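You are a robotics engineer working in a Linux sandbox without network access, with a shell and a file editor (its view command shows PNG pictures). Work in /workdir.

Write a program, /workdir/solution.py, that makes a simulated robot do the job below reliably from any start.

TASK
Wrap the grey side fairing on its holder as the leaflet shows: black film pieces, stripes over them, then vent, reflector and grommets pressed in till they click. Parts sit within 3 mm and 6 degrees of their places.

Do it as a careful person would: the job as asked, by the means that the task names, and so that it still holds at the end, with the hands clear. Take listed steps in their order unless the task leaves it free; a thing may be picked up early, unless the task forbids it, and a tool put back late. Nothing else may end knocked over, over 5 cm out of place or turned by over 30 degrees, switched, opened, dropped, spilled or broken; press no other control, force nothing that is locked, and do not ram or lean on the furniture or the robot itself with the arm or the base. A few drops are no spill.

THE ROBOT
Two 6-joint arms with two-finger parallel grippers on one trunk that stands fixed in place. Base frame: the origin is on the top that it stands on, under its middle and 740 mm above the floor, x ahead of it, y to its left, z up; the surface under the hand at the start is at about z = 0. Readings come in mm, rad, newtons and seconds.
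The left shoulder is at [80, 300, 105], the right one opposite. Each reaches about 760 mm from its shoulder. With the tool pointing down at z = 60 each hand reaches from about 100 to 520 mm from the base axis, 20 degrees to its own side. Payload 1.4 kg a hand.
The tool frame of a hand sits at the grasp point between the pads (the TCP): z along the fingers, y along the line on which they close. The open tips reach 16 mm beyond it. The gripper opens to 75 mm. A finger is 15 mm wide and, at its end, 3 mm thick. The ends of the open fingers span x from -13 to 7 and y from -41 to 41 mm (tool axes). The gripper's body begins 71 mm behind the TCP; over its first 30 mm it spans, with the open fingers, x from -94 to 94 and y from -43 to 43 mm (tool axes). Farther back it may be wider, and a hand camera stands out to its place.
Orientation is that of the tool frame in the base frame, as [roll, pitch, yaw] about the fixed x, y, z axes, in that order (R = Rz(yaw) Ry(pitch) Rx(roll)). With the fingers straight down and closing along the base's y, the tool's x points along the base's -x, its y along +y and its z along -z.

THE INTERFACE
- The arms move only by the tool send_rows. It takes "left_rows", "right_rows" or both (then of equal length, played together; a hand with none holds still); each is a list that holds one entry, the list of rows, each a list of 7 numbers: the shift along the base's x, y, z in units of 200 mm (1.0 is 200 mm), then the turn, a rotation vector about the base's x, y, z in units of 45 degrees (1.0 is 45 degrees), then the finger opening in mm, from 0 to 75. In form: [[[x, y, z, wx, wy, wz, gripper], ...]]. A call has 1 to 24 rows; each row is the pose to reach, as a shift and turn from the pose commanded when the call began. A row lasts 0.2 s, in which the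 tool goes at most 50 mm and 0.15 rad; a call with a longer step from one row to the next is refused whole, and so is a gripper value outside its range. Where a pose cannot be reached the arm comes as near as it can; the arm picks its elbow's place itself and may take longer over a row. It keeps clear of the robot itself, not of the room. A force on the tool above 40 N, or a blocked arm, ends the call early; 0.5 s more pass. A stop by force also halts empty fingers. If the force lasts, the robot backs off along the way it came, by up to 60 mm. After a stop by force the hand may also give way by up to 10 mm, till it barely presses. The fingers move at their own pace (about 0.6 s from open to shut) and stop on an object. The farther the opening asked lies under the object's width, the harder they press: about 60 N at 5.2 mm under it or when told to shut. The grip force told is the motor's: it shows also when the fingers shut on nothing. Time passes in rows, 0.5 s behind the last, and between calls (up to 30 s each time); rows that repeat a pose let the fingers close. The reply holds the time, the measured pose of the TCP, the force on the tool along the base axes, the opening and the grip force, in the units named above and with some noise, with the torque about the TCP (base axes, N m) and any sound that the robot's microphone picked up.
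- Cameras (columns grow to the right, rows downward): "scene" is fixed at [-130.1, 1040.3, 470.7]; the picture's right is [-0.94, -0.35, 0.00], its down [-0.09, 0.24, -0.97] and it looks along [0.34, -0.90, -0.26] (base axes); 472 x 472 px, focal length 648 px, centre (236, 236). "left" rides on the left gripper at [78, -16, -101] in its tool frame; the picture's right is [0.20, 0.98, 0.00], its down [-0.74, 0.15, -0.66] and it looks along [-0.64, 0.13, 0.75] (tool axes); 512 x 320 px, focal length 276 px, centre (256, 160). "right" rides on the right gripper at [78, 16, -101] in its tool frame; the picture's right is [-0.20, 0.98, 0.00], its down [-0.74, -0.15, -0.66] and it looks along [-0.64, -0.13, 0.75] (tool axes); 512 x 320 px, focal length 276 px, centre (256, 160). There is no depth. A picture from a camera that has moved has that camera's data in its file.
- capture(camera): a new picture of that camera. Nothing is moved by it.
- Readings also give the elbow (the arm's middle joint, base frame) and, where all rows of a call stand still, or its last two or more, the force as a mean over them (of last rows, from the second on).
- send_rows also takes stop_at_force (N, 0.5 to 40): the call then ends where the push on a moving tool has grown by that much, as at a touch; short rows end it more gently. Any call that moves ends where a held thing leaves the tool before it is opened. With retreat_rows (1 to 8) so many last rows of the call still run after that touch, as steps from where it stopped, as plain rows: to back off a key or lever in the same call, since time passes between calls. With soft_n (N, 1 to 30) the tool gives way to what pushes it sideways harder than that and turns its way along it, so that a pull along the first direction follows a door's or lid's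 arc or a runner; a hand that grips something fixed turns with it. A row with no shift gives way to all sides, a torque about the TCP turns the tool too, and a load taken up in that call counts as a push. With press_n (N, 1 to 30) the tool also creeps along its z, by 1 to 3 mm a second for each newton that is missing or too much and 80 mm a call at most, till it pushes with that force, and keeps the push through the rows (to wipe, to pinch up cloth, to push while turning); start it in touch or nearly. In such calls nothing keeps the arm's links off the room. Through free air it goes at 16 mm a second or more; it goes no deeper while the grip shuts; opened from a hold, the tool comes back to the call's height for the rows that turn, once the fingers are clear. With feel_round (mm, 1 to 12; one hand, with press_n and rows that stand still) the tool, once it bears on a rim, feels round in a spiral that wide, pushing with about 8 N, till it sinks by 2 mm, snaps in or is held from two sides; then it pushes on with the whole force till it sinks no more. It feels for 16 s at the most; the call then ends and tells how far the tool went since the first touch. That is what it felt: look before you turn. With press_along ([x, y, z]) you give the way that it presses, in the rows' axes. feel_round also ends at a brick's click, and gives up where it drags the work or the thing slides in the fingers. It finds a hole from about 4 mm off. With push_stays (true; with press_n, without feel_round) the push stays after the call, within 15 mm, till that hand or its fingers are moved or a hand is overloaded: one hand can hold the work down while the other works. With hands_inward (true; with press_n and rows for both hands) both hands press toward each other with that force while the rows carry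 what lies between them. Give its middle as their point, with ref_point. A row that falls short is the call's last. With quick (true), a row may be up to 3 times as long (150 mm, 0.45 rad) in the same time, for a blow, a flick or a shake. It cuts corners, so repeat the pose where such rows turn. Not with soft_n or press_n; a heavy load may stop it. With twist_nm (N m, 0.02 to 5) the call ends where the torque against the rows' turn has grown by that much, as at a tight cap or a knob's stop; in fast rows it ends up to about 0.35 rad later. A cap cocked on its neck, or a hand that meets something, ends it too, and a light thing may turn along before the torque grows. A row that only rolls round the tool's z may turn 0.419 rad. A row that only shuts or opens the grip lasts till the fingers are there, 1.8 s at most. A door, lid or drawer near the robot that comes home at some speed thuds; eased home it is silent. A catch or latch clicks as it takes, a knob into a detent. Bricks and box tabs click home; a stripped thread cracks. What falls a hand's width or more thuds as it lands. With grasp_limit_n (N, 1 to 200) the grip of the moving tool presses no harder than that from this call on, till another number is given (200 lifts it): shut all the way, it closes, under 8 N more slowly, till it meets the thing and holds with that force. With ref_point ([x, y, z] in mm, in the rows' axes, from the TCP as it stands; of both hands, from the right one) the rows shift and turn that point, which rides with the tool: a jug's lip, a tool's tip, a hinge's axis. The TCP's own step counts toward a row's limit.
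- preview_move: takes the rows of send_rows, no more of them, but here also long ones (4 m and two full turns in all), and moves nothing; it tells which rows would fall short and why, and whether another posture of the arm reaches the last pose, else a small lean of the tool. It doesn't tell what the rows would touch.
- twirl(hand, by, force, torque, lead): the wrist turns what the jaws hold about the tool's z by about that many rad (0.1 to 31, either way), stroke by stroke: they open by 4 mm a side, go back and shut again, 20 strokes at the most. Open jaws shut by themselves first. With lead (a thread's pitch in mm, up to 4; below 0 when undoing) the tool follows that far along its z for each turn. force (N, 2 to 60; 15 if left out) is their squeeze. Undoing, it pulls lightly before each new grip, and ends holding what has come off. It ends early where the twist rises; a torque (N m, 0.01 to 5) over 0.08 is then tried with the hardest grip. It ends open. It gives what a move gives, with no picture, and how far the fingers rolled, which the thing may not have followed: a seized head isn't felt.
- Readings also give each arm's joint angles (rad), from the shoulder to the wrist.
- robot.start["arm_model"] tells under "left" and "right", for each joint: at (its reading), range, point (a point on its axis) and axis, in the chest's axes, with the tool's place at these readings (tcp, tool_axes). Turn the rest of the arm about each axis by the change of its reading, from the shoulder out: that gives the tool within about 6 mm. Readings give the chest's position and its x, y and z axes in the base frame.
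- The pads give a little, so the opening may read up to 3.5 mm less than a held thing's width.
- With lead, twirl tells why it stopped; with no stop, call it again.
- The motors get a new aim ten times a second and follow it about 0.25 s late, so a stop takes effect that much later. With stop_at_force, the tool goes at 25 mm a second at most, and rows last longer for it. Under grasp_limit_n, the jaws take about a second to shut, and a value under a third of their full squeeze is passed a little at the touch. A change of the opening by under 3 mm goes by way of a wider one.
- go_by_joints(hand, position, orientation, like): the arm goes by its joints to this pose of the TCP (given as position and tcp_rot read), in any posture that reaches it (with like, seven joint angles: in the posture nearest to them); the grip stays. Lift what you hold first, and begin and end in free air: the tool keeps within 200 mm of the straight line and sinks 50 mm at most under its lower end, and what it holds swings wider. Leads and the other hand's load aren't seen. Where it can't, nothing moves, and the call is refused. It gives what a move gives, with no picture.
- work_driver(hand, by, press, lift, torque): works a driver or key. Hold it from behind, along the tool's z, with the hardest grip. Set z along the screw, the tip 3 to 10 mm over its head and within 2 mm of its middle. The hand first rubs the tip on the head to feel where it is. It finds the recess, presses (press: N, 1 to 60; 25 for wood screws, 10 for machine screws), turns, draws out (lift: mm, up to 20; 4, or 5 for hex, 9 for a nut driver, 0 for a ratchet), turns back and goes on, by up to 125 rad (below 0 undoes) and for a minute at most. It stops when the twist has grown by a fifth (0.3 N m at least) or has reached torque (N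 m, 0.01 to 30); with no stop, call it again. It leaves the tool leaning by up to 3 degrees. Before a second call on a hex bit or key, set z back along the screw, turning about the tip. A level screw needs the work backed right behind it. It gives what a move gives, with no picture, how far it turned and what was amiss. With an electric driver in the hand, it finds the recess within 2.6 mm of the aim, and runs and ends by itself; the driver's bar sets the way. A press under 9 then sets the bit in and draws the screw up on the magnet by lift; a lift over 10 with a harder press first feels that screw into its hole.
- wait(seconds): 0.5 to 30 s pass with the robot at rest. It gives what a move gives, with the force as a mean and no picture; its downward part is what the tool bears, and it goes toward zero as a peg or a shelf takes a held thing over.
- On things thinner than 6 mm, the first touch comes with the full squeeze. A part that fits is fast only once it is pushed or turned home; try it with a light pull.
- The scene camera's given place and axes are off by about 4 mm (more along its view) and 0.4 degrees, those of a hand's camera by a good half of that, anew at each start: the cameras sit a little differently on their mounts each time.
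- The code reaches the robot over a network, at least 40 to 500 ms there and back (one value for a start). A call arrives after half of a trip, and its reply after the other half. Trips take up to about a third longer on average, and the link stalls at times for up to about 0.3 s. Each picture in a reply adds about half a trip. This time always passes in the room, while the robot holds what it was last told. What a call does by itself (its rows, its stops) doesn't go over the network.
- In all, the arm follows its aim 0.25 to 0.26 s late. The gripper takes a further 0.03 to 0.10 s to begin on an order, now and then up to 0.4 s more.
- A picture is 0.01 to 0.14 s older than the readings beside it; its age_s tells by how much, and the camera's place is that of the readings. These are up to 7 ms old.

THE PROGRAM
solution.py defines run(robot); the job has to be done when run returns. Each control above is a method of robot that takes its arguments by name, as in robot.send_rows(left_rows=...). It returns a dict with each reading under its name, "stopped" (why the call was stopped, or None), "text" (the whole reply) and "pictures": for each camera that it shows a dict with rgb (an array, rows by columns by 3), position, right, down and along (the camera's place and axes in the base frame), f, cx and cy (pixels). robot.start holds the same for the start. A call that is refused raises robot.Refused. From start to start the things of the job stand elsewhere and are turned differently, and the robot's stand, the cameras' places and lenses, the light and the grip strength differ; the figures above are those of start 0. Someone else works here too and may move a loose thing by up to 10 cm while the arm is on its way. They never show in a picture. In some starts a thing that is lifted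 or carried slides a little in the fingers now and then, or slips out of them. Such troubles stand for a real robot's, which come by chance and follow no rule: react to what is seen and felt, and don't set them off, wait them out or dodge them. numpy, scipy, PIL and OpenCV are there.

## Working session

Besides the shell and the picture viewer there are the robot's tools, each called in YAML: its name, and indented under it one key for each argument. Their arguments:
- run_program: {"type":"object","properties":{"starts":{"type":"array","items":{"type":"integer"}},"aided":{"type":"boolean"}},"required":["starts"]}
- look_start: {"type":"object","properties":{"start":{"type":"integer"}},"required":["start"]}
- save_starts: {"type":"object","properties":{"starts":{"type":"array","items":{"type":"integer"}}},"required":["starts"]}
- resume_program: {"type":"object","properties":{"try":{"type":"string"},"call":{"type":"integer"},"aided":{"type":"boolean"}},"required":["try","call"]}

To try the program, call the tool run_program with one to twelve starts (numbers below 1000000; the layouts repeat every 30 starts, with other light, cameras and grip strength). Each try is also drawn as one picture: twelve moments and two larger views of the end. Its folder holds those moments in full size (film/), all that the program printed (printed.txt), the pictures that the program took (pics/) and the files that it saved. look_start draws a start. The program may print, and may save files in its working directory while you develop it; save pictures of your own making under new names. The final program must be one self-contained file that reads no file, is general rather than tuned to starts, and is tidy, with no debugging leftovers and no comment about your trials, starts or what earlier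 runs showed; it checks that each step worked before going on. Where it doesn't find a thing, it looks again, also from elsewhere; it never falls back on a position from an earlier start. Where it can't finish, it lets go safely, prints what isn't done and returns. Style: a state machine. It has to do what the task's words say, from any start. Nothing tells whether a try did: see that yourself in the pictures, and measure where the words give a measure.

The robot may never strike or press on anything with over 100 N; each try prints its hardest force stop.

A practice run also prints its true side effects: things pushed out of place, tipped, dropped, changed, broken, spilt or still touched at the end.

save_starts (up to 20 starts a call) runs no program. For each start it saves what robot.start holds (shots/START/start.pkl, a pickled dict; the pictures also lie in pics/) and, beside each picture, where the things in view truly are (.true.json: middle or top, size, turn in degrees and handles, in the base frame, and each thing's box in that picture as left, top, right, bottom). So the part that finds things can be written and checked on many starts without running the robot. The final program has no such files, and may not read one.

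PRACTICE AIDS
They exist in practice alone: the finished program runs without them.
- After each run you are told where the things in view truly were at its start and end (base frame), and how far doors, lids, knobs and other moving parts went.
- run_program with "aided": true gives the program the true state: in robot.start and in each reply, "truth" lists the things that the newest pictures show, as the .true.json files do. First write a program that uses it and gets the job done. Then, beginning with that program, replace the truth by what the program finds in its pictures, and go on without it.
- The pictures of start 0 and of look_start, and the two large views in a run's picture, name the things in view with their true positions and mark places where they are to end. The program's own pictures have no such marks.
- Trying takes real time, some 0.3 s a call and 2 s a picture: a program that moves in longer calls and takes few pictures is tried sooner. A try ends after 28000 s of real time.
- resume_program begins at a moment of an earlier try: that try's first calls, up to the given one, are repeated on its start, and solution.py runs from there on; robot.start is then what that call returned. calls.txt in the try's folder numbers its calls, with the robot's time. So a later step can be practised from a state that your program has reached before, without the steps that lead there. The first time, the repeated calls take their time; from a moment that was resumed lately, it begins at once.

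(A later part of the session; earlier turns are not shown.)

run_program:
  starts: [0,6,20,9,30,39,40,55,61,67,74,73]

```text
start 0: the program ran to its end; ended at 489 s after 235 calls; force stops 0; side effects: none; picture: runs/052_start0/film.png
truly, at the start (base frame, mm): long black film piece middle [366.0, -440.0, 70.0], turned -175.0 degrees; teal vinyl stripe middle [350.0, -600.0, 70.0], turned -175.0 degrees; tapered black film piece middle [260.0, 109.0, 70.0], turned -12.0 degrees; red vinyl stripe middle [256.0, 271.0, 70.0], turned -12.0 degrees; pointed black film piece middle [242.0, 194.0, 70.0], turned -12.0 degrees; short black film piece middle [321.0, -525.0, 70.0], turned -175.0 degrees; black vent grille middle [477.0, -164.0, 10.0], turned -94.0 degrees; rubber grommet middle [488.0, -302.0, 9.0], turned -144.0 degrees; rubber grommet middle [378.0, -189.0, 9.0], turned 175.0 degrees; liner block middle [305.0, 174.0, 35.0], turned -102.0 degrees; orange felt squeegee middle [95.0, -416.0, 5.0], turned -88.0 degrees; liner block middle [399.0, -511.0, 35.0], turned -85.0 degrees; stepped side panel middle [344.0, -670.0, 64.0], turned -90.0 degrees; stepped side panel middle [344.0, -715.0, 64.0], turned -90.0 degrees; slotted rack middle [335.0, -715.0, 9.0], turned -90.0 degrees; teal header sign middle [335.0, -760.0, 40.0], turned 0.0 degrees
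truly, at the end (base frame, mm): long black film piece middle [231.0, -180.0, 35.0], turned -90.0 degrees; teal vinyl stripe middle [239.0, -179.0, 38.0], turned -90.0 degrees; tapered black film piece middle [260.0, 109.0, 70.0], turned -12.0 degrees; red vinyl stripe middle [256.0, 271.0, 70.0], turned -12.0 degrees; pointed black film piece middle [242.0, 194.0, 70.0], turned -12.0 degrees; short black film piece middle [273.0, -266.0, 33.0], turned -91.0 degrees; black vent grille middle [477.0, -164.0, 10.0], turned -94.0 degrees; orange reflector middle [436.0, -359.0, 10.0], turned -151.0 degrees; rubber grommet middle [488.0, -302.0, 9.0], turned -144.0 degrees; rubber grommet middle [378.0, -189.0, 9.0], turned 175.0 degrees; liner block middle [399.0, -511.0, 35.0], turned -85.0 degrees; liner block middle [305.0, 174.0, 35.0], turned -102.0 degrees; grey side fairing middle [268.0, -190.0, 27.0], turned -90.0 degrees; fittings board middle [425.0, -180.0, 8.0], turned -90.0 degrees; orange felt squeegee middle [95.0, -416.0, 5.0], turned -88.0 degrees; stepped side panel middle [344.0, -670.0, 64.0], turned -90.0 degrees

start 6: the program ran to its end; ended at 467 s after 227 calls; force stops 0; side effects: none; picture: runs/052_start6/film.png
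truly, at the start (base frame, mm): long black film piece middle [424.0, -256.0, 70.0], turned 174.0 degrees; teal vinyl stripe middle [376.0, -408.0, 70.0], turned 174.0 degrees; tapered black film piece middle [445.0, 241.0, 70.0], turned 5.0 degrees; red vinyl stripe middle [393.0, 398.0, 70.0], turned 5.0 degrees; pointed black film piece middle [399.0, 322.0, 70.0], turned 5.0 degrees; short black film piece middle [364.0, -331.0, 70.0], turned 174.0 degrees; black vent grille middle [355.0, 158.0, 10.0], turned -35.0 degrees; orange reflector middle [225.0, -232.0, 10.0], turned -76.0 degrees; rubber grommet middle [532.0, -121.0, 9.0], turned -19.0 degrees; rubber grommet middle [274.0, -319.0, 18.0], turned -133.0 degrees; liner block middle [441.0, -331.0, 35.0], turned -96.0 degrees; liner block middle [468.0, 321.0, 35.0], turned -85.0 degrees; orange felt squeegee middle [257.0, -331.0, 5.0], turned -100.0 degrees; stepped side panel middle [394.0, -520.0, 64.0], turned -90.0 degrees; grey side fairing middle [318.0, -41.0, 27.0], turned -90.0 degrees; slotted rack middle [385.0, -565.0, 9.0], turned -90.0 degrees
truly, at the end (base frame, mm): long black film piece middle [282.0, -29.0, 35.0], turned -90.0 degrees; teal vinyl stripe middle [291.0, -30.0, 39.0], turned -90.0 degrees; tapered black film piece middle [445.0, 241.0, 70.0], turned 5.0 degrees; red vinyl stripe middle [393.0, 398.0, 70.0], turned 5.0 degrees; pointed black film piece middle [399.0, 322.0, 70.0], turned 5.0 degrees; short black film piece middle [322.0, -116.0, 33.0], turned -90.0 degrees; black vent grille middle [355.0, 158.0, 10.0], turned -35.0 degrees; orange reflector middle [225.0, -232.0, 10.0], turned -76.0 degrees; rubber grommet middle [521.0, -51.0, 9.0], turned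 93.0 degrees; rubber grommet middle [532.0, -121.0, 9.0], turned -19.0 degrees; rubber grommet middle [274.0, -319.0, 18.0], turned -133.0 degrees; liner block middle [440.0, -331.0, 35.0], turned -95.0 degrees; orange felt squeegee middle [257.0, -331.0, 5.0], turned -100.0 degrees; liner block middle [468.0, 321.0, 35.0], turned -85.0 degrees; stepped side panel middle [394.0, -520.0, 64.0], turned -90.0 degrees; stepped side panel middle [394.0, -565.0, 64.0], turned -90.0 degrees

start 20: the program ran to its end; ended at 477 s after 229 calls; force stops 0; side effects: none; picture: runs/052_start20/film.png
truly, at the start (base frame, mm): long black film piece middle [393.0, -365.0, 70.0], turned -178.0 degrees; teal vinyl stripe middle [366.0, -524.0, 70.0], turned -178.0 degrees; tapered black film piece middle [393.0, 139.0, 70.0], turned 2.0 degrees; red vinyl stripe middle [351.0, 298.0, 70.0], turned 2.0 degrees; pointed black film piece middle [352.0, 221.0, 70.0], turned 2.0 degrees; short black film piece middle [342.0, -448.0, 70.0], turned -178.0 degrees; black vent grille middle [242.0, 141.0, 10.0], turned -125.0 degrees; rubber grommet middle [237.0, 44.0, 9.0], turned 10.0 degrees; rubber grommet middle [484.0, -80.0, 9.0], turned -161.0 degrees; rubber grommet middle [490.0, -258.0, 9.0], turned -60.0 degrees; liner block middle [422.0, 216.0, 35.0], turned -88.0 degrees; liner block middle [421.0, -438.0, 35.0], turned -88.0 degrees; fittings board middle [425.0, -130.0, 8.0], turned -90.0 degrees; grey side fairing middle [268.0, -141.0, 27.0], turned -90.0 degrees; side fairing leaflet middle [619.0, -130.0, 133.0], turned -90.0 degrees; stepped side panel middle [344.0, -620.0, 64.0], turned -90.0 degrees
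truly, at the end (base frame, mm): long black film piece middle [232.0, -128.0, 35.0], turned -91.0 degrees; teal vinyl stripe middle [240.0, -128.0, 38.0], turned -90.0 degrees; tapered black film piece middle [393.0, 139.0, 70.0], turned 2.0 degrees; red vinyl stripe middle [351.0, 298.0, 70.0], turned 2.0 degrees; pointed black film piece middle [352.0, 221.0, 70.0], turned 2.0 degrees; short black film piece middle [272.0, -216.0, 33.0], turned -91.0 degrees; black vent grille middle [242.0, 141.0, 10.0], turned -125.0 degrees; rubber grommet middle [237.0, 44.0, 9.0], turned 10.0 degrees; rubber grommet middle [484.0, -80.0, 9.0], turned -161.0 degrees; rubber grommet middle [490.0, -258.0, 9.0], turned -60.0 degrees; liner block middle [421.0, -438.0, 35.0], turned -89.0 degrees; orange felt squeegee middle [171.0, -363.0, 5.0], turned -87.0 degrees; liner block middle [422.0, 216.0, 35.0], turned -88.0 degrees; stepped side panel middle [344.0, -620.0, 64.0], turned -90.0 degrees; grey side fairing middle [268.0, -140.0, 27.0], turned -90.0 degrees; fittings board middle [425.0, -130.0, 8.0], turned -90.0 degrees

start 9: the program ran to its end; ended at 444 s after 224 calls; force stops 0; side effects: none; picture: runs/052_start9/film.png
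truly, at the start (base frame, mm): long black film piece middle [429.0, -144.0, 70.0], turned 176.0 degrees; teal vinyl stripe middle [386.0, -298.0, 70.0], turned 176.0 degrees; tapered black film piece middle [403.0, 302.0, 70.0], turned 32.0 degrees; pointed black film piece middle [331.0, 358.0, 70.0], turned 32.0 degrees; short black film piece middle [371.0, -221.0, 70.0], turned 176.0 degrees; black vent grille middle [540.0, 67.0, 10.0], turned 95.0 degrees; orange reflector middle [427.0, 137.0, 10.0], turned 176.0 degrees; rubber grommet middle [534.0, -70.0, 9.0], turned 76.0 degrees; rubber grommet middle [425.0, 20.0, 9.0], turned -143.0 degrees; rubber grommet middle [315.0, -187.0, 9.0], turned -143.0 degrees; liner block middle [392.0, 385.0, 35.0], turned -58.0 degrees; liner block middle [448.0, -218.0, 35.0], turned -94.0 degrees; stepped side panel middle [394.0, -420.0, 64.0], turned -90.0 degrees; stepped side panel middle [394.0, -465.0, 64.0], turned -90.0 degrees; slotted rack middle [385.0, -465.0, 9.0], turned -90.0 degrees; teal header sign middle [385.0, -510.0, 40.0], turned 0.0 degrees
truly, at the end (base frame, mm): long black film piece middle [283.0, 71.0, 35.0], turned -91.0 degrees; teal vinyl stripe middle [291.0, 72.0, 39.0], turned -90.0 degrees; tapered black film piece middle [403.0, 302.0, 70.0], turned 32.0 degrees; red vinyl stripe middle [290.0, 421.0, 70.0], turned 32.0 degrees; pointed black film piece middle [331.0, 358.0, 70.0], turned 32.0 degrees; short black film piece middle [322.0, -15.0, 34.0], turned -90.0 degrees; black vent grille middle [540.0, 67.0, 10.0], turned 95.0 degrees; orange reflector middle [427.0, 137.0, 10.0], turned 176.0 degrees; rubber grommet middle [534.0, -70.0, 9.0], turned 76.0 degrees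; rubber grommet middle [425.0, 20.0, 9.0], turned -143.0 degrees; rubber grommet middle [315.0, -187.0, 9.0], turned -143.0 degrees; stepped side panel middle [394.0, -420.0, 64.0], turned -90.0 degrees; liner block middle [392.0, 385.0, 35.0], turned -58.0 degrees; stepped side panel middle [394.0, -465.0, 64.0], turned -90.0 degrees; teal header sign middle [385.0, -510.0, 40.0], turned 0.0 degrees; slotted rack middle [385.0, -465.0, 9.0], turned -90.0 degrees

start 30: the program ran to its end; ended at 198 s after 106 calls; force stops 0; side effects: wp back is still touched; picture: runs/052_start30/film.png
truly, at the start (base frame, mm): long black film piece middle [366.0, -440.0, 70.0], turned -175.0 degrees; teal vinyl stripe middle [350.0, -600.0, 70.0], turned -175.0 degrees; tapered black film piece middle [260.0, 109.0, 70.0], turned -12.0 degrees; pointed black film piece middle [242.0, 194.0, 70.0], turned -12.0 degrees; short black film piece middle [321.0, -525.0, 70.0], turned -175.0 degrees; black vent grille middle [477.0, -164.0, 10.0], turned -94.0 degrees; orange reflector middle [436.0, -359.0, 10.0], turned -151.0 degrees; rubber grommet middle [488.0, -302.0, 9.0], turned -144.0 degrees; rubber grommet middle [378.0, -189.0, 9.0], turned 175.0 degrees; rubber grommet middle [444.0, 72.0, 9.0], turned 175.0 degrees; liner block middle [305.0, 174.0, 35.0], turned -102.0 degrees; orange felt squeegee middle [95.0, -416.0, 5.0], turned -88.0 degrees; liner block middle [399.0, -511.0, 35.0], turned -85.0 degrees; stepped side panel middle [344.0, -670.0, 64.0], turned -90.0 degrees; stepped side panel middle [344.0, -715.0, 64.0], turned -90.0 degrees; slotted rack middle [335.0, -715.0, 9.0], turned -90.0 degrees
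truly, at the end (base frame, mm): long black film piece middle [366.0, -440.0, 70.0], turned -175.0 degrees; teal vinyl stripe middle [350.0, -600.0, 70.0], turned -175.0 degrees; tapered black film piece middle [309.0, -186.0, 42.0], turned -89.0 degrees; red vinyl stripe middle [256.0, 271.0, 70.0], turned -13.0 degrees; short black film piece middle [321.0, -525.0, 70.0], turned -175.0 degrees; black vent grille middle [477.0, -164.0, 10.0], turned -94.0 degrees; orange reflector middle [436.0, -359.0, 10.0], turned -151.0 degrees; rubber grommet middle [488.0, -302.0, 9.0], turned -144.0 degrees; rubber grommet middle [378.0, -189.0, 9.0], turned 175.0 degrees; grey side fairing middle [267.0, -190.0, 27.0], turned -90.0 degrees; fittings board middle [425.0, -180.0, 8.0], turned -90.0 degrees; orange felt squeegee middle [95.0, -416.0, 5.0], turned -88.0 degrees; liner block middle [304.0, 174.0, 35.0], turned -103.0 degrees; liner block middle [399.0, -511.0, 35.0], turned -85.0 degrees; side fairing leaflet middle [619.0, -180.0, 133.0], turned -90.0 degrees; stepped side panel middle [344.0, -670.0, 64.0], turned -90.0 degrees
DEV CRASH

start 39: the program ran to its end; ended at 218 s after 117 calls; force stops 0; side effects: wp back is still touched; picture: runs/052_start39/film.png
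truly, at the start (base frame, mm): long black film piece middle [429.0, -144.0, 70.0], turned 176.0 degrees; teal vinyl stripe middle [386.0, -298.0, 70.0], turned 176.0 degrees; tapered black film piece middle [403.0, 302.0, 70.0], turned 32.0 degrees; red vinyl stripe middle [290.0, 421.0, 70.0], turned 32.0 degrees; pointed black film piece middle [331.0, 358.0, 70.0], turned 32.0 degrees; short black film piece middle [371.0, -221.0, 70.0], turned 176.0 degrees; black vent grille middle [540.0, 67.0, 10.0], turned 95.0 degrees; orange reflector middle [427.0, 137.0, 10.0], turned 176.0 degrees; rubber grommet middle [534.0, -70.0, 9.0], turned 76.0 degrees; rubber grommet middle [425.0, 20.0, 9.0], turned -143.0 degrees; liner block middle [392.0, 385.0, 35.0], turned -58.0 degrees; liner block middle [448.0, -218.0, 35.0], turned -94.0 degrees; stepped side panel middle [394.0, -420.0, 64.0], turned -90.0 degrees; stepped side panel middle [394.0, -465.0, 64.0], turned -90.0 degrees; slotted rack middle [385.0, -465.0, 9.0], turned -90.0 degrees; teal header sign middle [385.0, -510.0, 40.0], turned 0.0 degrees
truly, at the end (base frame, mm): long black film piece middle [429.0, -144.0, 70.0], turned 176.0 degrees; teal vinyl stripe middle [386.0, -298.0, 70.0], turned 176.0 degrees; tapered black film piece middle [356.0, 60.0, 43.0], turned -88.0 degrees; red vinyl stripe middle [290.0, 421.0, 70.0], turned 32.0 degrees; pointed black film piece middle [331.0, 358.0, 70.0], turned 32.0 degrees; short black film piece middle [371.0, -221.0, 70.0], turned 176.0 degrees; black vent grille middle [540.0, 67.0, 10.0], turned 95.0 degrees; orange reflector middle [427.0, 137.0, 10.0], turned 176.0 degrees; rubber grommet middle [534.0, -70.0, 9.0], turned 76.0 degrees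; rubber grommet middle [425.0, 20.0, 9.0], turned -143.0 degrees; rubber grommet middle [315.0, -187.0, 9.0], turned -143.0 degrees; grey side fairing middle [317.0, 59.0, 27.0], turned -90.0 degrees; fittings board middle [475.0, 70.0, 8.0], turned -90.0 degrees; liner block middle [392.0, 385.0, 35.0], turned -58.0 degrees; liner block middle [448.0, -218.0, 35.0], turned -94.0 degrees; orange felt squeegee middle [166.0, -169.0, 5.0], turned -57.0 degrees
DEV CRASH

start 40: the program ran to its end; ended at 455 s after 222 calls; force stops 0; side effects: none; picture: runs/052_start40/film.png
truly, at the start (base frame, mm): long black film piece middle [417.0, -307.0, 70.0], turned 178.0 degrees; teal vinyl stripe middle [379.0, -462.0, 70.0], turned 178.0 degrees; tapered black film piece middle [411.0, 183.0, 70.0], turned 3.0 degrees; red vinyl stripe middle [366.0, 342.0, 70.0], turned 3.0 degrees; pointed black film piece middle [368.0, 265.0, 70.0], turned 3.0 degrees; short black film piece middle [361.0, -385.0, 70.0], turned 178.0 degrees; black vent grille middle [471.0, 17.0, 19.0], turned -88.0 degrees; orange reflector middle [310.0, -297.0, 10.0], turned -82.0 degrees; rubber grommet middle [284.0, 161.0, 9.0], turned 66.0 degrees; rubber grommet middle [349.0, 90.0, 9.0], turned 14.0 degrees; rubber grommet middle [543.0, -177.0, 9.0], turned -139.0 degrees; liner block middle [438.0, 261.0, 35.0], turned -87.0 degrees; liner block middle [439.0, -380.0, 35.0], turned -92.0 degrees; grey side fairing middle [318.0, -91.0, 27.0], turned -90.0 degrees; fittings board middle [475.0, -78.0, 8.0], turned -88.0 degrees; stepped side panel middle [394.0, -570.0, 64.0], turned -90.0 degrees
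truly, at the end (base frame, mm): long black film piece middle [417.0, -307.0, 70.0], turned 178.0 degrees; teal vinyl stripe middle [379.0, -462.0, 70.0], turned 178.0 degrees; tapered black film piece middle [356.0, -87.0, 35.0], turned -90.0 degrees; red vinyl stripe middle [351.0, -87.0, 38.0], turned -90.0 degrees; pointed black film piece middle [314.0, 4.0, 34.0], turned -88.0 degrees; short black film piece middle [361.0, -385.0, 70.0], turned 178.0 degrees; black vent grille middle [471.0, 17.0, 19.0], turned -88.0 degrees; rubber grommet middle [284.0, 161.0, 9.0], turned 66.0 degrees; rubber grommet middle [349.0, 90.0, 9.0], turned 14.0 degrees; rubber grommet middle [543.0, -177.0, 9.0], turned -139.0 degrees; liner block middle [439.0, -380.0, 35.0], turned -92.0 degrees; liner block middle [438.0, 261.0, 35.0], turned -87.0 degrees; orange felt squeegee middle [215.0, -329.0, 5.0], turned -99.0 degrees; stepped side panel middle [394.0, -570.0, 64.0], turned -90.0 degrees; stepped side panel middle [394.0, -615.0, 64.0], turned -90.0 degrees; slotted rack middle [385.0, -615.0, 9.0], turned -90.0 degrees

start 55: the program ran to its end; ended at 380 s after 190 calls; force stops 0; side effects: wp red is still touched; picture: runs/052_start55/film.png
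truly, at the start (base frame, mm): long black film piece middle [433.0, -267.0, 70.0], turned 176.0 degrees; teal vinyl stripe middle [391.0, -421.0, 70.0], turned 176.0 degrees; tapered black film piece middle [376.0, 271.0, 70.0], turned 36.0 degrees; red vinyl stripe middle [255.0, 380.0, 70.0], turned 36.0 degrees; pointed black film piece middle [300.0, 321.0, 70.0], turned 36.0 degrees; short black film piece middle [375.0, -344.0, 70.0], turned 176.0 degrees; black vent grille middle [475.0, 65.0, 19.0], turned -90.0 degrees; orange reflector middle [286.0, 145.0, 10.0], turned -24.0 degrees; rubber grommet middle [435.0, -56.0, 9.0], turned 91.0 degrees; rubber grommet middle [248.0, -240.0, 9.0], turned -100.0 degrees; liner block middle [359.0, 352.0, 35.0], turned -54.0 degrees; liner block middle [453.0, -341.0, 35.0], turned -94.0 degrees; orange felt squeegee middle [221.0, -327.0, 5.0], turned -112.0 degrees; stepped side panel middle [394.0, -520.0, 64.0], turned -90.0 degrees; stepped side panel middle [394.0, -565.0, 64.0], turned -90.0 degrees; grey side fairing middle [318.0, -41.0, 27.0], turned -90.0 degrees
truly, at the end (base frame, mm): long black film piece middle [433.0, -267.0, 70.0], turned 176.0 degrees; teal vinyl stripe middle [391.0, -421.0, 70.0], turned 176.0 degrees; tapered black film piece middle [357.0, -34.0, 35.0], turned -89.0 degrees; red vinyl stripe middle [355.0, -42.0, 51.0], turned -95.0 degrees; pointed black film piece middle [300.0, 322.0, 70.0], turned 36.0 degrees; short black film piece middle [375.0, -344.0, 70.0], turned 176.0 degrees; black vent grille middle [475.0, 65.0, 19.0], turned -90.0 degrees; orange reflector middle [286.0, 145.0, 10.0], turned -24.0 degrees; rubber grommet middle [435.0, -56.0, 9.0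], turned 91.0 degrees; rubber grommet middle [248.0, -240.0, 9.0], turned -100.0 degrees; grey side fairing middle [317.0, -41.0, 27.0], turned -90.0 degrees; fittings board middle [475.0, -30.0, 8.0], turned -90.0 degrees; liner block middle [453.0, -341.0, 35.0], turned -94.0 degrees; side fairing leaflet middle [669.0, -30.0, 133.0], turned -90.0 degrees; orange felt squeegee middle [221.0, -327.0, 5.0], turned -112.0 degrees; liner block middle [359.0, 352.0, 35.0], turned -54.0 degrees
DEV CRASH

start 61: the program ran to its end; ended at 574 s after 258 calls; force stops 0; side effects: none; picture: runs/052_start61/film.png
truly, at the start (base frame, mm): long black film piece middle [424.0, -187.0, 70.0], turned -177.0 degrees; teal vinyl stripe middle [401.0, -346.0, 70.0], turned -177.0 degrees; tapered black film piece middle [387.0, 330.0, 70.0], turned -18.0 degrees; red vinyl stripe middle [400.0, 491.0, 70.0], turned -18.0 degrees; pointed black film piece middle [380.0, 416.0, 70.0], turned -18.0 degrees; short black film piece middle [375.0, -270.0, 70.0], turned -177.0 degrees; black vent grille middle [536.0, 139.0, 10.0], turned 104.0 degrees; orange reflector middle [250.0, -118.0, 10.0], turned -18.0 degrees; rubber grommet middle [237.0, -228.0, 13.0], turned 106.0 degrees; rubber grommet middle [536.0, -78.0, 9.0], turned -60.0 degrees; liner block middle [453.0, -259.0, 35.0], turned -87.0 degrees; liner block middle [439.0, 390.0, 35.0], turned -108.0 degrees; stepped side panel middle [394.0, -420.0, 64.0], turned -90.0 degrees; stepped side panel middle [394.0, -465.0, 64.0], turned -90.0 degrees; orange felt squeegee middle [244.0, -243.0, 5.0], turned -82.0 degrees; slotted rack middle [385.0, -465.0, 9.0], turned -90.0 degrees
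truly, at the end (base frame, mm): long black film piece middle [281.0, 71.0, 35.0], turned -89.0 degrees; teal vinyl stripe middle [400.0, -344.0, 70.0], turned -177.0 degrees; tapered black film piece middle [387.0, 330.0, 70.0], turned -18.0 degrees; red vinyl stripe middle [400.0, 491.0, 70.0], turned -18.0 degrees; pointed black film piece middle [316.0, 156.0, 34.0], turned -89.0 degrees; short black film piece middle [322.0, -16.0, 34.0], turned -90.0 degrees; black vent grille middle [536.0, 139.0, 10.0], turned 104.0 degrees; rubber grommet middle [329.0, -137.0, 9.0], turned -169.0 degrees; rubber grommet middle [536.0, -78.0, 9.0], turned -60.0 degrees; stepped side panel middle [394.0, -420.0, 64.0], turned -90.0 degrees; stepped side panel middle [394.0, -465.0, 64.0], turned -90.0 degrees; liner block middle [439.0, 391.0, 35.0], turned -108.0 degrees; teal header sign middle [385.0, -510.0, 40.0], turned 0.0 degrees; slotted rack middle [385.0, -465.0, 9.0], turned -90.0 degrees; liner block middle [453.0, -258.0, 35.0], turned -87.0 degrees; orange felt squeegee middle [244.0, -243.0, 5.0], turned -82.0 degrees

start 67: the program ran to its end; ended at 513 s after 233 calls; force stops 0; side effects: none; picture: runs/052_start67/film.png
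truly, at the start (base frame, mm): long black film piece middle [424.0, -469.0, 70.0], turned -178.0 degrees; teal vinyl stripe middle [399.0, -628.0, 70.0], turned -178.0 degrees; tapered black film piece middle [409.0, 34.0, 70.0], turned -8.0 degrees; red vinyl stripe middle [395.0, 196.0, 70.0], turned -8.0 degrees; short black film piece middle [374.0, -552.0, 70.0], turned -178.0 degrees; black vent grille middle [204.0, -28.0, 10.0], turned -113.0 degrees; orange reflector middle [541.0, -348.0, 10.0], turned 128.0 degrees; rubber grommet middle [324.0, -55.0, 9.0], turned -87.0 degrees; rubber grommet middle [236.0, -619.0, 9.0], turned -32.0 degrees; rubber grommet middle [535.0, -220.0, 9.0], turned 40.0 degrees; orange felt squeegee middle [146.0, -462.0, 5.0], turned -124.0 degrees; liner block middle [450.0, 102.0, 35.0], turned -98.0 degrees; cross screwdriver middle [300.0, 478.0, 15.0], turned 0.0 degrees; liner block middle [452.0, -542.0, 35.0], turned -88.0 degrees; stepped side panel middle [394.0, -720.0, 64.0], turned -90.0 degrees; slotted rack middle [385.0, -765.0, 9.0], turned -90.0 degrees
truly, at the end (base frame, mm): long black film piece middle [281.0, -233.0, 35.0], turned -90.0 degrees; teal vinyl stripe middle [399.0, -628.0, 70.0], turned -178.0 degrees; red vinyl stripe middle [395.0, 195.0, 70.0], turned -8.0 degrees; pointed black film piece middle [315.0, -147.0, 34.0], turned -89.0 degrees; short black film piece middle [322.0, -317.0, 34.0], turned -89.0 degrees; black vent grille middle [204.0, -28.0, 10.0], turned -113.0 degrees; orange reflector middle [541.0, -348.0, 10.0], turned 128.0 degrees; rubber grommet middle [324.0, -55.0, 9.0], turned -87.0 degrees; rubber grommet middle [535.0, -220.0, 9.0], turned 40.0 degrees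; grey side fairing middle [318.0, -242.0, 27.0], turned -90.0 degrees; liner block middle [452.0, -542.0, 35.0], turned -88.0 degrees; orange felt squeegee middle [146.0, -462.0, 5.0], turned -124.0 degrees; fittings board middle [475.0, -230.0, 8.0], turned -90.0 degrees; liner block middle [450.0, 102.0, 35.0], turned -98.0 degrees; stepped side panel middle [394.0, -720.0, 64.0], turned -90.0 degrees; side fairing leaflet middle [669.0, -230.0, 133.0], turned -90.0 degrees

start 74: the program ran to its end; ended at 447 s after 224 calls; force stops 0; side effects: none; picture: runs/052_start74/film.png
truly, at the start (base frame, mm): long black film piece middle [402.0, -257.0, 70.0], turned 178.0 degrees; teal vinyl stripe middle [365.0, -412.0, 70.0], turned 178.0 degrees; tapered black film piece middle [380.0, 236.0, 70.0], turned -13.0 degrees; red vinyl stripe middle [380.0, 398.0, 70.0], turned -13.0 degrees; pointed black film piece middle [365.0, 321.0, 70.0], turned -13.0 degrees; short black film piece middle [346.0, -336.0, 70.0], turned 178.0 degrees; black vent grille middle [525.0, -13.0, 10.0], turned 93.0 degrees; orange reflector middle [538.0, 114.0, 10.0], turned 80.0 degrees; rubber grommet middle [537.0, -161.0, 9.0], turned 155.0 degrees; rubber grommet middle [403.0, 137.0, 9.0], turned 83.0 degrees; rubber grommet middle [538.0, -113.0, 9.0], turned 156.0 degrees; liner block middle [426.0, 301.0, 35.0], turned -103.0 degrees; liner block middle [424.0, -330.0, 35.0], turned -92.0 degrees; orange felt squeegee middle [259.0, -367.0, 5.0], turned -77.0 degrees; stepped side panel middle [394.0, -520.0, 64.0], turned -90.0 degrees; stepped side panel middle [394.0, -565.0, 64.0], turned -90.0 degrees
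truly, at the end (base frame, mm): long black film piece middle [283.0, -30.0, 35.0], turned -90.0 degrees; teal vinyl stripe middle [364.0, -411.0, 70.0], turned 177.0 degrees; tapered black film piece middle [380.0, 236.0, 70.0], turned -13.0 degrees; red vinyl stripe middle [380.0, 398.0, 70.0], turned -13.0 degrees; pointed black film piece middle [316.0, 55.0, 34.0], turned -90.0 degrees; short black film piece middle [323.0, -117.0, 33.0], turned -90.0 degrees; black vent grille middle [525.0, -13.0, 10.0], turned 93.0 degrees; orange reflector middle [538.0, 114.0, 10.0], turned 80.0 degrees; rubber grommet middle [537.0, -161.0, 9.0], turned 155.0 degrees; rubber grommet middle [403.0, 137.0, 9.0], turned 83.0 degrees; rubber grommet middle [538.0, -113.0, 9.0], turned 156.0 degrees; liner block middle [425.0, -329.0, 35.0], turned -93.0 degrees; liner block middle [426.0, 301.0, 35.0], turned -103.0 degrees; orange felt squeegee middle [259.0, -367.0, 5.0], turned -77.0 degrees; stepped side panel middle [394.0, -520.0, 64.0], turned -90.0 degrees; stepped side panel middle [394.0, -565.0, 64.0], turned -90.0 degrees

start 73: the program ran to its end; ended at 410 s after 201 calls; force stops 0; side effects: wp front is still touched; picture: runs/052_start73/film.png
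truly, at the start (base frame, mm): long black film piece middle [407.0, -217.0, 70.0], turned 177.0 degrees; teal vinyl stripe middle [366.0, -372.0, 70.0], turned 177.0 degrees; tapered black film piece middle [400.0, 248.0, 70.0], turned 4.0 degrees; red vinyl stripe middle [352.0, 406.0, 70.0], turned 4.0 degrees; pointed black film piece middle [356.0, 330.0, 70.0], turned 4.0 degrees; short black film piece middle [350.0, -295.0, 70.0], turned 177.0 degrees; black vent grille middle [149.0, 255.0, 10.0], turned 45.0 degrees; orange reflector middle [535.0, 70.0, 10.0], turned -136.0 degrees; rubber grommet middle [248.0, 195.0, 9.0], turned 51.0 degrees; rubber grommet middle [430.0, 86.0, 9.0], turned 29.0 degrees; rubber grommet middle [522.0, -113.0, 9.0], turned 31.0 degrees; liner block middle [426.0, 327.0, 35.0], turned -86.0 degrees; liner block middle [427.0, -291.0, 35.0], turned -93.0 degrees; orange felt squeegee middle [262.0, -289.0, 5.0], turned -61.0 degrees; stepped side panel middle [394.0, -470.0, 64.0], turned -90.0 degrees; stepped side panel middle [394.0, -515.0, 64.0], turned -90.0 degrees
truly, at the end (base frame, mm): long black film piece middle [282.0, 48.0, 93.0], turned -144.0 degrees; teal vinyl stripe middle [366.0, -369.0, 70.0], turned 176.0 degrees; tapered black film piece middle [400.0, 248.0, 70.0], turned 4.0 degrees; pointed black film piece middle [313.0, 105.0, 34.0], turned -90.0 degrees; short black film piece middle [321.0, -66.0, 33.0], turned -89.0 degrees; orange reflector middle [535.0, 70.0, 10.0], turned -136.0 degrees; rubber grommet middle [248.0, 195.0, 9.0], turned 51.0 degrees; rubber grommet middle [430.0, 86.0, 9.0], turned 29.0 degrees; rubber grommet middle [522.0, -113.0, 9.0], turned 31.0 degrees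; grey side fairing middle [317.0, 10.0, 27.0], turned -90.0 degrees; fittings board middle [475.0, 20.0, 8.0], turned -90.0 degrees; liner block middle [425.0, 327.0, 35.0], turned -86.0 degrees; orange felt squeegee middle [262.0, -289.0, 5.0], turned -61.0 degrees; liner block middle [429.0, -290.0, 35.0], turned -94.0 degrees; side fairing leaflet middle [669.0, 20.0, 133.0], turned -90.0 degrees
DEV CRASH
```

```bash
cd /workdir; for d in runs/052_*; do echo "== $d"; grep -E "FINAL|Trouble|Error|Refused|rock_loose|FAILED|  ! " $d/log.txt | grep -v "raise" | cut -c1-130; done
```

```text
== runs/052_start0
[115] FINAL long film x y deg [-1.76  1.46  0.32] corner 2.6 col [ 0.1  0.2  0.2 -0.   0.   0.1  0.   0.   0.1]
[174] FINAL teal stripe x y deg [0.19 0.4  0.05] corner 1.0 col [ 1.   1.1  1.1 -1.4 -1.4 -1.2 -1.3 -1.3 -1.1]
[187] rock_loose True lag 0.5
[234] FINAL short film x y deg [-1.25 -0.44 -1.04] corner 2.0 col [0.2 0.2 0.2 0.  0.  0.1 0.  0.  0.1]
== runs/052_start20
[115] FINAL long film x y deg [-0.32  0.58 -0.79] corner 2.4 col [ 0.1  0.2  0.2 -0.   0.   0.1  0.   0.   0.1]
[172] FINAL teal stripe x y deg [ 0.77 -0.1  -0.39] corner 1.4 col [ 0.9  1.   1.  -1.4 -1.4 -1.3 -1.3 -1.3 -1.2]
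[184] rock_loose True lag 0.1
[228] FINAL short film x y deg [-1.78  0.46 -1.32] corner 3.0 col [ 0.1  0.2  0.2 -0.  -0.   0.  -0.   0.   0. ]
== runs/052_start30
<run_path>.Trouble: a pose is out of reach of the left arm
== runs/052_start39
[116]   ! send_rows ['left_rows'] left hand out of reach, approached as far as the arm can: row 1 (row 1: joint 6 at its end (1 is
<run_path>.Trouble: a pose is out of reach of the left arm
== runs/052_start40
[121] FINAL tapered film x y deg [ 0.01 -1.53 -0.05] corner 1.6 col [ 0.1  0.3  0.4  0.   0.   0.  -0.   0.   0. ]
[169] FINAL red stripe x y deg [ 0.03  0.45 -0.56] corner 1.1 col [0.5 0.5 0.6 1.1 1.2 1.2 1.1 1.2 1.2]
[221] FINAL pointed film x y deg [-0.74 -0.48  1.84] corner 2.1 col [0.1 0.2 0.3 0.  0.  0.1 0.  0.  0. ]
== runs/052_start55
[107] FINAL tapered film x y deg [-2.14  1.02  0.86] corner 3.1 col [ 0.2  0.3  0.3 -0.   0.   0.  -0.   0.   0. ]
<run_path>.Trouble: the red stripe will not go to its place
== runs/052_start6
[113] FINAL long film x y deg [-1.1   0.7  -0.47] corner 2.2 col [ 0.1  0.1  0.2 -0.   0.   0.1  0.   0.   0.1]
[165] FINAL teal stripe x y deg [-1.22 -0.97 -0.41] corner 1.8 col [ 0.8  0.9  0.9 -1.4 -1.4 -1.4 -1.3 -1.3 -1.2]
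[179] rock_loose True lag 0.9
[226] FINAL short film x y deg [-1.5   0.78  0.16] corner 1.9 col [ 0.1  0.1  0.2 -0.   0.   0.1 -0.   0.   0.1]
== runs/052_start61
[105] FINAL pointed film x y deg [-2.26  0.07  1.29] corner 3.2 col [ 0.1  0.2  0.3 -0.1 -0.   0.  -0.   0.   0. ]
[118] rock_loose True lag 2.6
[164] FINAL short film x y deg [ 0.57  0.36 -0.05] corner 0.8 col [0.1 0.1 0.2 0.  0.1 0.1 0.  0.  0.1]
[183] rock_loose False lag 5.7
[187] rock_loose True lag 2.5
[257] FINAL long film x y deg [0.36 0.88 0.74] corner 2.0 col [ 0.1  0.2  0.2 -0.   0.   0.1  0.   0.   0.1]
== runs/052_start67
[98] measure FAILED
[100] FINAL pointed film x y deg [0.25 0.3  0.38] corner 1.5 col [ 0.3  0.3  0.4  0.   0.   0.  -0.   0.   0. ]
[113] rock_loose True lag 0.8
[165] FINAL short film x y deg [-0.97  0.85  0.29] corner 1.8 col [0.2 0.2 0.3 0.  0.1 0.1 0.  0.  0.1]
[231] FINAL long film x y deg [-3.54  1.69 -0.14] corner 4.6 col [0.1 0.1 0.2 0.1 0.1 0.1 0.  0.1 0.1]
== runs/052_start73
[101] FINAL pointed film x y deg [ 0.09 -1.26  0.32] corner 2.2 col [ 0.1  0.2  0.2 -0.   0.   0.1 -0.   0.   0.1]
[114] rock_loose True lag 0.7
[157] FINAL short film x y deg [-1.07  0.74  1.25] corner 2.1 col [ 0.1  0.1  0.2 -0.  -0.   0.  -0.   0.   0. ]
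[172] rock_loose True lag 1.5
[175] rock_loose True lag 0.7
[184] rock_loose False lag 8.9
[195] measure FAILED
[197] measure FAILED
[199] measure FAILED
[201] measure FAILED
<run_path>.Trouble: the long film is not to be seen on the fairing
== runs/052_start74
[103] FINAL pointed film x y deg [-0.92  0.28  0.24] corner 1.5 col [0.1 0.2 0.3 0.  0.  0.1 0.  0.  0. ]
[114] rock_loose True lag 0.3
[160] FINAL short film x y deg [-1.21  0.05 -0.34] corner 2.1 col [0.1 0.1 0.2 0.  0.1 0.2 0.  0.  0.1]
[174] rock_loose True lag 0.5
[223] FINAL long film x y deg [-1.65 -0.24  0.13] corner 3.0 col [0.1 0.2 0.2 0.1 0.1 0.2 0.  0.1 0.1]
== runs/052_start9
[115] FINAL long film x y deg [-1.42 -0.67 -0.87] corner 2.6 col [0.1 0.1 0.2 0.1 0.1 0.1 0.  0.1 0.1]
[166] FINAL teal stripe x y deg [ 1.22 -1.09  0.24] corner 2.1 col [ 0.9  0.9  0.9 -1.4 -1.4 -1.4 -1.3 -1.3 -1.3]
[179] rock_loose True lag 0.4
[223] FINAL short film x y deg [ 0.21  0.74 -0.12] corner 1.8 col [0.1 0.1 0.2 0.  0.1 0.1 0.  0.  0. ]
```

```bash
cd /workdir; for s in 30 39; do echo == $s; grep -E "plan|meas|  ! |File.*in (lower|steer|pin|let_go)" runs/052_start$s/log.txt | cut -c1-130; done; echo == 55;  grep -E "plan|meas|  ! |lags" runs/052_start55/log.txt | cut -c1-130 | tail -33 | head -20; echo == 67; grep -E "plan|meas|  ! |lags|dab|let_go" runs/052_start67/log.txt | cut -c1-130 | tail -18; echo == 73;  grep -E "plan|meas|  ! |lags|dab|let_go|rock|see_block|STATE" runs/052_start73/log.txt | cut -c1-130 | tail -18
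```

```text
== 30
[52] plan tapered film pitch [55. 55. 45. 40. 35. 35. 35. 35.] roll [-1.  0.  0.  0.  0.  0.  0.  0.] skew -10 side 1 angle 70
[74] meas S0.35 r0 tip  -6.0   8.7 tab  -4.3  -1.9   1.0 hd  4.0 sl 28 off [0. 0. 0.] skew -10 F
[76] meas S0.35 r1 tip   0.1   2.0 tab  -0.5  -0.1  -2.5 hd  2.1 sl 24 off [ 5.8  1.2 -0.5] skew -13 F
[78] meas S0.00 r2 tip   2.6   0.7 tab   1.9   0.6   0.2 hd -0.1 sl 14 off [5.7 3.2 0.7] skew -14 F
[80] meas S0.00 r3 tip   0.9   0.8 tab  -0.2   1.3  -0.6 hd -0.1 sl 12 off [4.1 2.7 0.6] skew -14 F
[82] meas S0.00 r4 tip  -0.4  -0.4 tab  -1.0  -0.6   0.7 hd  0.4 sl 15 off [3.6 2.2 0.9] skew -14 F
[84] meas S0.00 r5 tip  -1.1  -0.2 tab  -1.1  -0.3   1.8 hd  0.2 sl 15 off [3.9 2.7 0.5] skew -14 F
[86] meas S0.00 r6 tip   1.3   2.0 tab   0.9   0.3   1.0 hd  0.5 sl 14 off [ 4.5  3.  -0.4] skew -14 F
[88] meas S0.00 r7 tip   1.9   1.4 tab   0.5  -0.5  -1.0 hd  0.3 sl 12 off [ 3.7  2.2 -0.8] skew -14 F
[90] meas S0.00 r8 tip   0.3   0.2 tab  -0.5  -1.8   0.0 hd  0.7 sl 14 off [ 2.6  1.6 -0.3] skew -14 F
[92] meas S-0.30 r0 tip  -1.6   2.2 tab  -2.0  -0.1  -0.9 hd  0.8 sl -0 off [ 2.6  1.6 -0.3] skew -14 F
[94] meas S-0.60 r0 tip  -1.6   2.4 tab  -1.7   0.2  -1.3 hd  0.9 sl -1 off [2.8 1.6 0.1] skew -14 F
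[96] meas S-0.90 r0 tip  -1.6   2.4 tab  -1.3   0.4   0.8 hd  0.8 sl -0 off [2.8 1.4 0.8] skew -14 F
[98] meas S-1.00 r0 tip  -1.7   2.4 tab  -1.5   0.4   1.0 hd  0.8 sl -0 off [2.7 1.1 0.4] skew -14 F
  File "solution.py", line 1793, in pin
  File "solution.py", line 1801, in let_go
== 39
[50] plan tapered film pitch [35. 25. 10. 10. 25. 30. 30. 30.] roll [-1. -1.  0. -1.  0.  0.  0.  0.] skew 40 side 1 angle 90
[71] meas S0.35 r0 tip  -4.0  17.8 tab  -0.9   0.2  -0.4 hd  7.7 sl 23 off [0. 0. 0.] skew 40 F
[73] meas S0.35 r1 tip   2.3   5.9 tab   1.9  -3.5  -1.3 hd  4.1 sl 26 off [ 3.3 -3.6  0.2] skew 37 F
[75] meas S0.35 r2 tip  -2.2   3.4 tab  -2.5  -1.4  -0.1 hd  2.0 sl 29 off [ 0.8 -2.   0.9] skew 35 F
[77] meas S0.00 r3 tip   1.4   2.7 tab  -0.1  -1.8  -1.8 hd  1.3 sl 11 off [ 2.9 -2.7  0.9] skew 35 F
[79] meas S0.00 r4 tip  -0.3   1.1 tab  -1.1  -3.8  -0.2 hd  1.8 sl 13 off [ 2.1 -3.2  1.8] skew 35 F
[81] meas S0.00 r5 tip  -0.2   2.9 tab  -1.2  -1.9  -0.5 hd  2.0 sl 13 off [ 2.2 -2.4  1.9] skew 35 F
[83] meas S0.00 r6 tip   0.6   3.0 tab  -0.4  -1.8  -0.3 hd  1.2 sl 13 off [ 2.4 -2.5  2.1] skew 35 F
[85] meas S0.00 r7 tip   1.3   1.6 tab   0.2  -3.3  -0.6 hd  1.8 sl 13 off [ 2.  -3.3  2.3] skew 35 F
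[87] meas S0.00 r8 tip  -0.7   2.3 tab  -1.6  -2.9   0.1 hd  1.9 sl 14 off [ 1.2 -2.8  2.6] skew 35 F
[89] meas S0.00 r9 tip  -0.5   3.2 tab  -1.3  -1.6  -0.0 hd  1.2 sl 13 off [ 1.6 -2.6  2.6] skew 35 F
[91] meas S0.00 r10 tip  -1.3   2.3 tab  -2.1  -2.8   0.0 hd  2.0 sl 14 off [ 1.9 -3.5  2.6] skew 35 F
[93] meas S0.00 r11 tip   1.0   2.2 tab   0.1  -4.5  -0.5 hd  2.3 sl 13 off [ 2.6 -3.3  2.6] skew 35 F
[95] meas S0.00 r12 tip  -1.0   3.1 tab  -2.1  -3.5  -0.8 hd  2.3 sl 13 off [ 2.  -2.7  2.8] skew 35 F
[97] meas S-0.31 r0 tip  -0.9   2.8 tab  -1.0  -3.8  -0.9 hd  2.7 sl  0 off [ 2.  -2.7  2.8] skew 35 F
[99] meas S-0.61 r0 tip  -0.6   2.7 tab  -0.6  -3.1  -2.3 hd  2.4 sl -1 off [2.1 0.4 3.2] skew 35 F
[101] meas S-0.92 r0 tip  -0.5   2.3 tab  -0.3  -2.3  -1.1 hd  2.0 sl -1 off [2.1 2.9 4. ] skew 35 F
[103] meas S-1.00 r0 tip  -1.2   2.1 tab  -0.9  -2.8  -0.4 hd  2.0 sl -1 off [2.1 4.7 4. ] skew 35 F
[105] meas S-1.00 r1 tip  -1.1   2.2 tab  -0.9  -2.8  -0.2 hd  2.0 sl -1 off [2. 7. 4.] skew 35 F
[107] meas S-1.00 r2 tip  -1.0   2.4 tab  -0.7  -2.8  -0.2 hd  2.1 sl -1 off [1.9 9.2 4. ] skew 35 F
[109] meas S-1.00 r3 tip  -0.8   2.5 tab  -0.5  -2.8  -0.1 hd  2.2 sl -1 off [ 1.8 11.5  4. ] skew 35 F
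[116]   ! send_rows ['left_rows'] left hand out of reach, approached as far as the arm can: row 1 (row 1: joint 6 at its end (1 is
  File "solution.py", line 1793, in pin
  File "solution.py", line 1801, in let_go
== 55
[108] plan red stripe pitch [50. 40. 35. 35. 25. 25. 25. 25.] roll [-1.  0.  0.  0.  0.  0.  0.  0.] skew 5 side 1 angle 70
[125] lags [2, 2, 1, 1, 1, 0]
[130] meas S0.35 r0 tip  -1.0  12.0 tab   0.2   1.0   0.6 hd 10.3 sl 23 off [0. 0. 0.] skew 5 F
[132] meas S0.35 r1 tip  -0.6   5.1 tab   0.1  -1.5   0.7 hd  6.2 sl 23 off [ 0.4 -2.8 -0.3] skew 1 F
[134] meas S0.35 r2 tip   0.3   3.1 tab   0.7  -0.8   0.7 hd  3.6 sl 23 off [ 0.7 -2.4 -0.6] skew -1 F
[136] meas S0.35 r3 tip   0.1   2.5 tab   0.5  -1.6   0.7 hd  3.7 sl 23 off [ 0.4 -3.  -1. ] skew -1 F
[138] meas S0.35 r4 tip   0.2   1.8 tab   0.7  -2.7   0.7 hd  4.2 sl 23 off [ 0.2 -2.9 -1.3] skew -1 F
[140] meas S0.35 r5 tip   0.3   3.1 tab   0.8  -1.4   0.7 hd  4.1 sl 23 off [-0.1 -1.8 -1.7] skew -1 F
[142] meas S0.35 r6 tip   0.1   2.9 tab   0.6  -1.8   0.7 hd  4.4 sl 23 off [-0.6 -2.  -2. ] skew -1 F
[144] meas S0.35 r7 tip  -0.3   2.8 tab   0.2  -1.6   0.7 hd  4.0 sl 23 off [-0.8 -1.9 -2.4] skew -1 F
[146] meas S0.35 r8 tip   0.3   3.3 tab   0.8  -1.1   0.7 hd  4.1 sl 23 off [-0.6 -1.8 -2.7] skew -1 F
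[148] meas S0.35 r9 tip  -0.2   3.0 tab   0.3  -1.8   0.7 hd  4.4 sl 23 off [-1.  -2.3 -3.1] skew -1 F
[150] meas S0.35 r10 tip  -0.2   2.8 tab   0.3  -1.7   0.7 hd  4.1 sl 23 off [-1.  -2.2 -3.4] skew -1 F
[152] meas S0.35 r11 tip  -0.1   3.0 tab   0.3  -1.9   0.7 hd  4.5 sl 23 off [-0.9 -2.1 -3.8] skew -1 F
[154] meas S0.35 r12 tip   0.1   3.1 tab   0.6  -2.1   0.7 hd  4.8 sl 23 off [-0.9 -2.  -4. ] skew -1 F
[156] meas S0.35 r13 tip   0.4   2.5 tab   0.9  -2.6   0.6 hd  4.6 sl 23 off [-1.1 -1.8 -4. ] skew -1 F
[158] meas S0.35 r14 tip   0.1   3.8 tab   0.5  -0.6   0.7 hd  4.0 sl 23 off [-1.7 -1.  -4. ] skew -1 F
[160] meas S0.35 r15 tip   0.4   3.0 tab   0.9  -2.2   0.6 hd  4.8 sl 23 off [-1.9 -2.  -4. ] skew -1 F
[162] meas S0.35 r16 tip  -1.1   4.2 tab  -0.6  -0.7   0.7 hd  4.6 sl 23 off [-2.4 -1.6 -4. ] skew -1 F
[164] meas S0.35 r17 tip  -0.0   2.1 tab   0.4  -2.9   0.6 hd  4.6 sl 23 off [-1.4 -2.7 -4. ] skew -1 F
== 67
[134] meas S-1.00 r0 tip  -0.4   0.5 tab  -0.5   0.4  -0.7 hd -0.1 sl  1 off [1.5 0.1 1.5] skew -23 F
[139] dab left 2 off [ 1.84 -2.36 -4.44] lean 58 force [ 1.4 -3.3  6.3]
[142] let_go lag [-0.56 -0.07 -0.17] helper [ 17.28  10.27 -64.84]
[161] dab left 16 off [ 0.98  1.29 -4.81] lean 58 force [ 0.5 -3.2  5.9]
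[166] plan long film pitch [35. 35. 35. 35. 40. 50. 45. 45.] roll [0. 0. 0. 0. 0. 0. 0. 0.] skew 5 side 1 angle 70
[181] lags [1, 2, 1, 1, 1, 1]
[187] meas S0.35 r0 tip  -6.0  -2.6 tab  -5.0  -0.9   1.0 hd -0.8 sl 30 off [0. 0. 0.] skew 5 F
[189] meas S0.35 r1 tip   2.1  -0.5 tab   1.1   0.8  -0.2 hd -0.0 sl 28 off [ 6.   1.4 -0.5] skew 5 F
[191] meas S0.00 r2 tip   1.5  -2.0 tab  -0.5   0.5  -0.6 hd -0.8 sl 14 off [ 3.9  1.9 -0.4] skew 5 F
[193] meas S0.00 r3 tip  -0.0  -0.3 tab  -1.5   1.6  -0.6 hd -0.4 sl 13 off [ 3.   2.3 -0.1] skew 5 F
[195] meas S-0.26 r0 tip  -4.5   0.8 tab  -4.7   2.0  -1.2 hd -0.4 sl  0 off [ 3.   2.3 -0.1] skew 5 F
[197] meas S-0.52 r0 tip  -4.3   0.9 tab  -4.0   1.2  -1.5 hd -0.3 sl -1 off [3.1 0.7 0.5] skew 5 F
[199] meas S-0.78 r0 tip  -4.1   1.0 tab  -3.8   0.9  -3.1 hd -0.2 sl -1 off [ 3.  -0.2  1.3] skew 5 F
[201] meas S-1.00 r0 tip  -3.9   1.2 tab  -3.8   1.3  -0.8 hd -0.1 sl -1 off [ 2.8 -0.9  2.8] skew 5 F
[203] meas S-1.00 r1 tip  -3.9   1.3 tab  -3.8   1.1  -0.9 hd  0.0 sl -1 off [ 2.8 -1.9  3.2] skew 5 F
[209] dab left 5 off [ 4.81  0.22 -2.58] lean 15 force [-3.   3.5  4.3]
[212] let_go lag [-0.15  0.17 -0.07] helper [ 18.45   6.07 -25.83]
[227] dab left 25 off [ 3.83 -0.35 -3.76] lean 30 force [-1.7 -1.8  6.7]
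== 73
[157] STATE next_piece  t 313.3
[157] STATE begin long film t 313.3
[157] STATE approach long film t 313.3
[158] plan long film pitch [35. 35. 35. 35. 35. 35. 35. 35.] roll [0. 0. 0. 0. 0. 0. 0. 0.] skew 5 side 1 angle 70
[160] see_block True moved [ 2.15  0.31 -0.44] tool off [-22.41  -2.19  13.94]
[160] STATE pinch long film t 332.6
[162] see_block True moved [-0.57 -1.14  0.1 ] tool off [ 0.53  0.66 -0.9 ]
[166] STATE peel long film t 340.7
[172] rock_loose True lag 1.5
[175] rock_loose True lag 0.7
[184] rock_loose False lag 8.9
[189] lags [5, 20, 7, 8, 9, 5, 0]
[189] STATE carry long film t 382.7
[191] STATE land long film t 387.7
[195] measure FAILED
[197] measure FAILED
[199] measure FAILED
[201] measure FAILED
```

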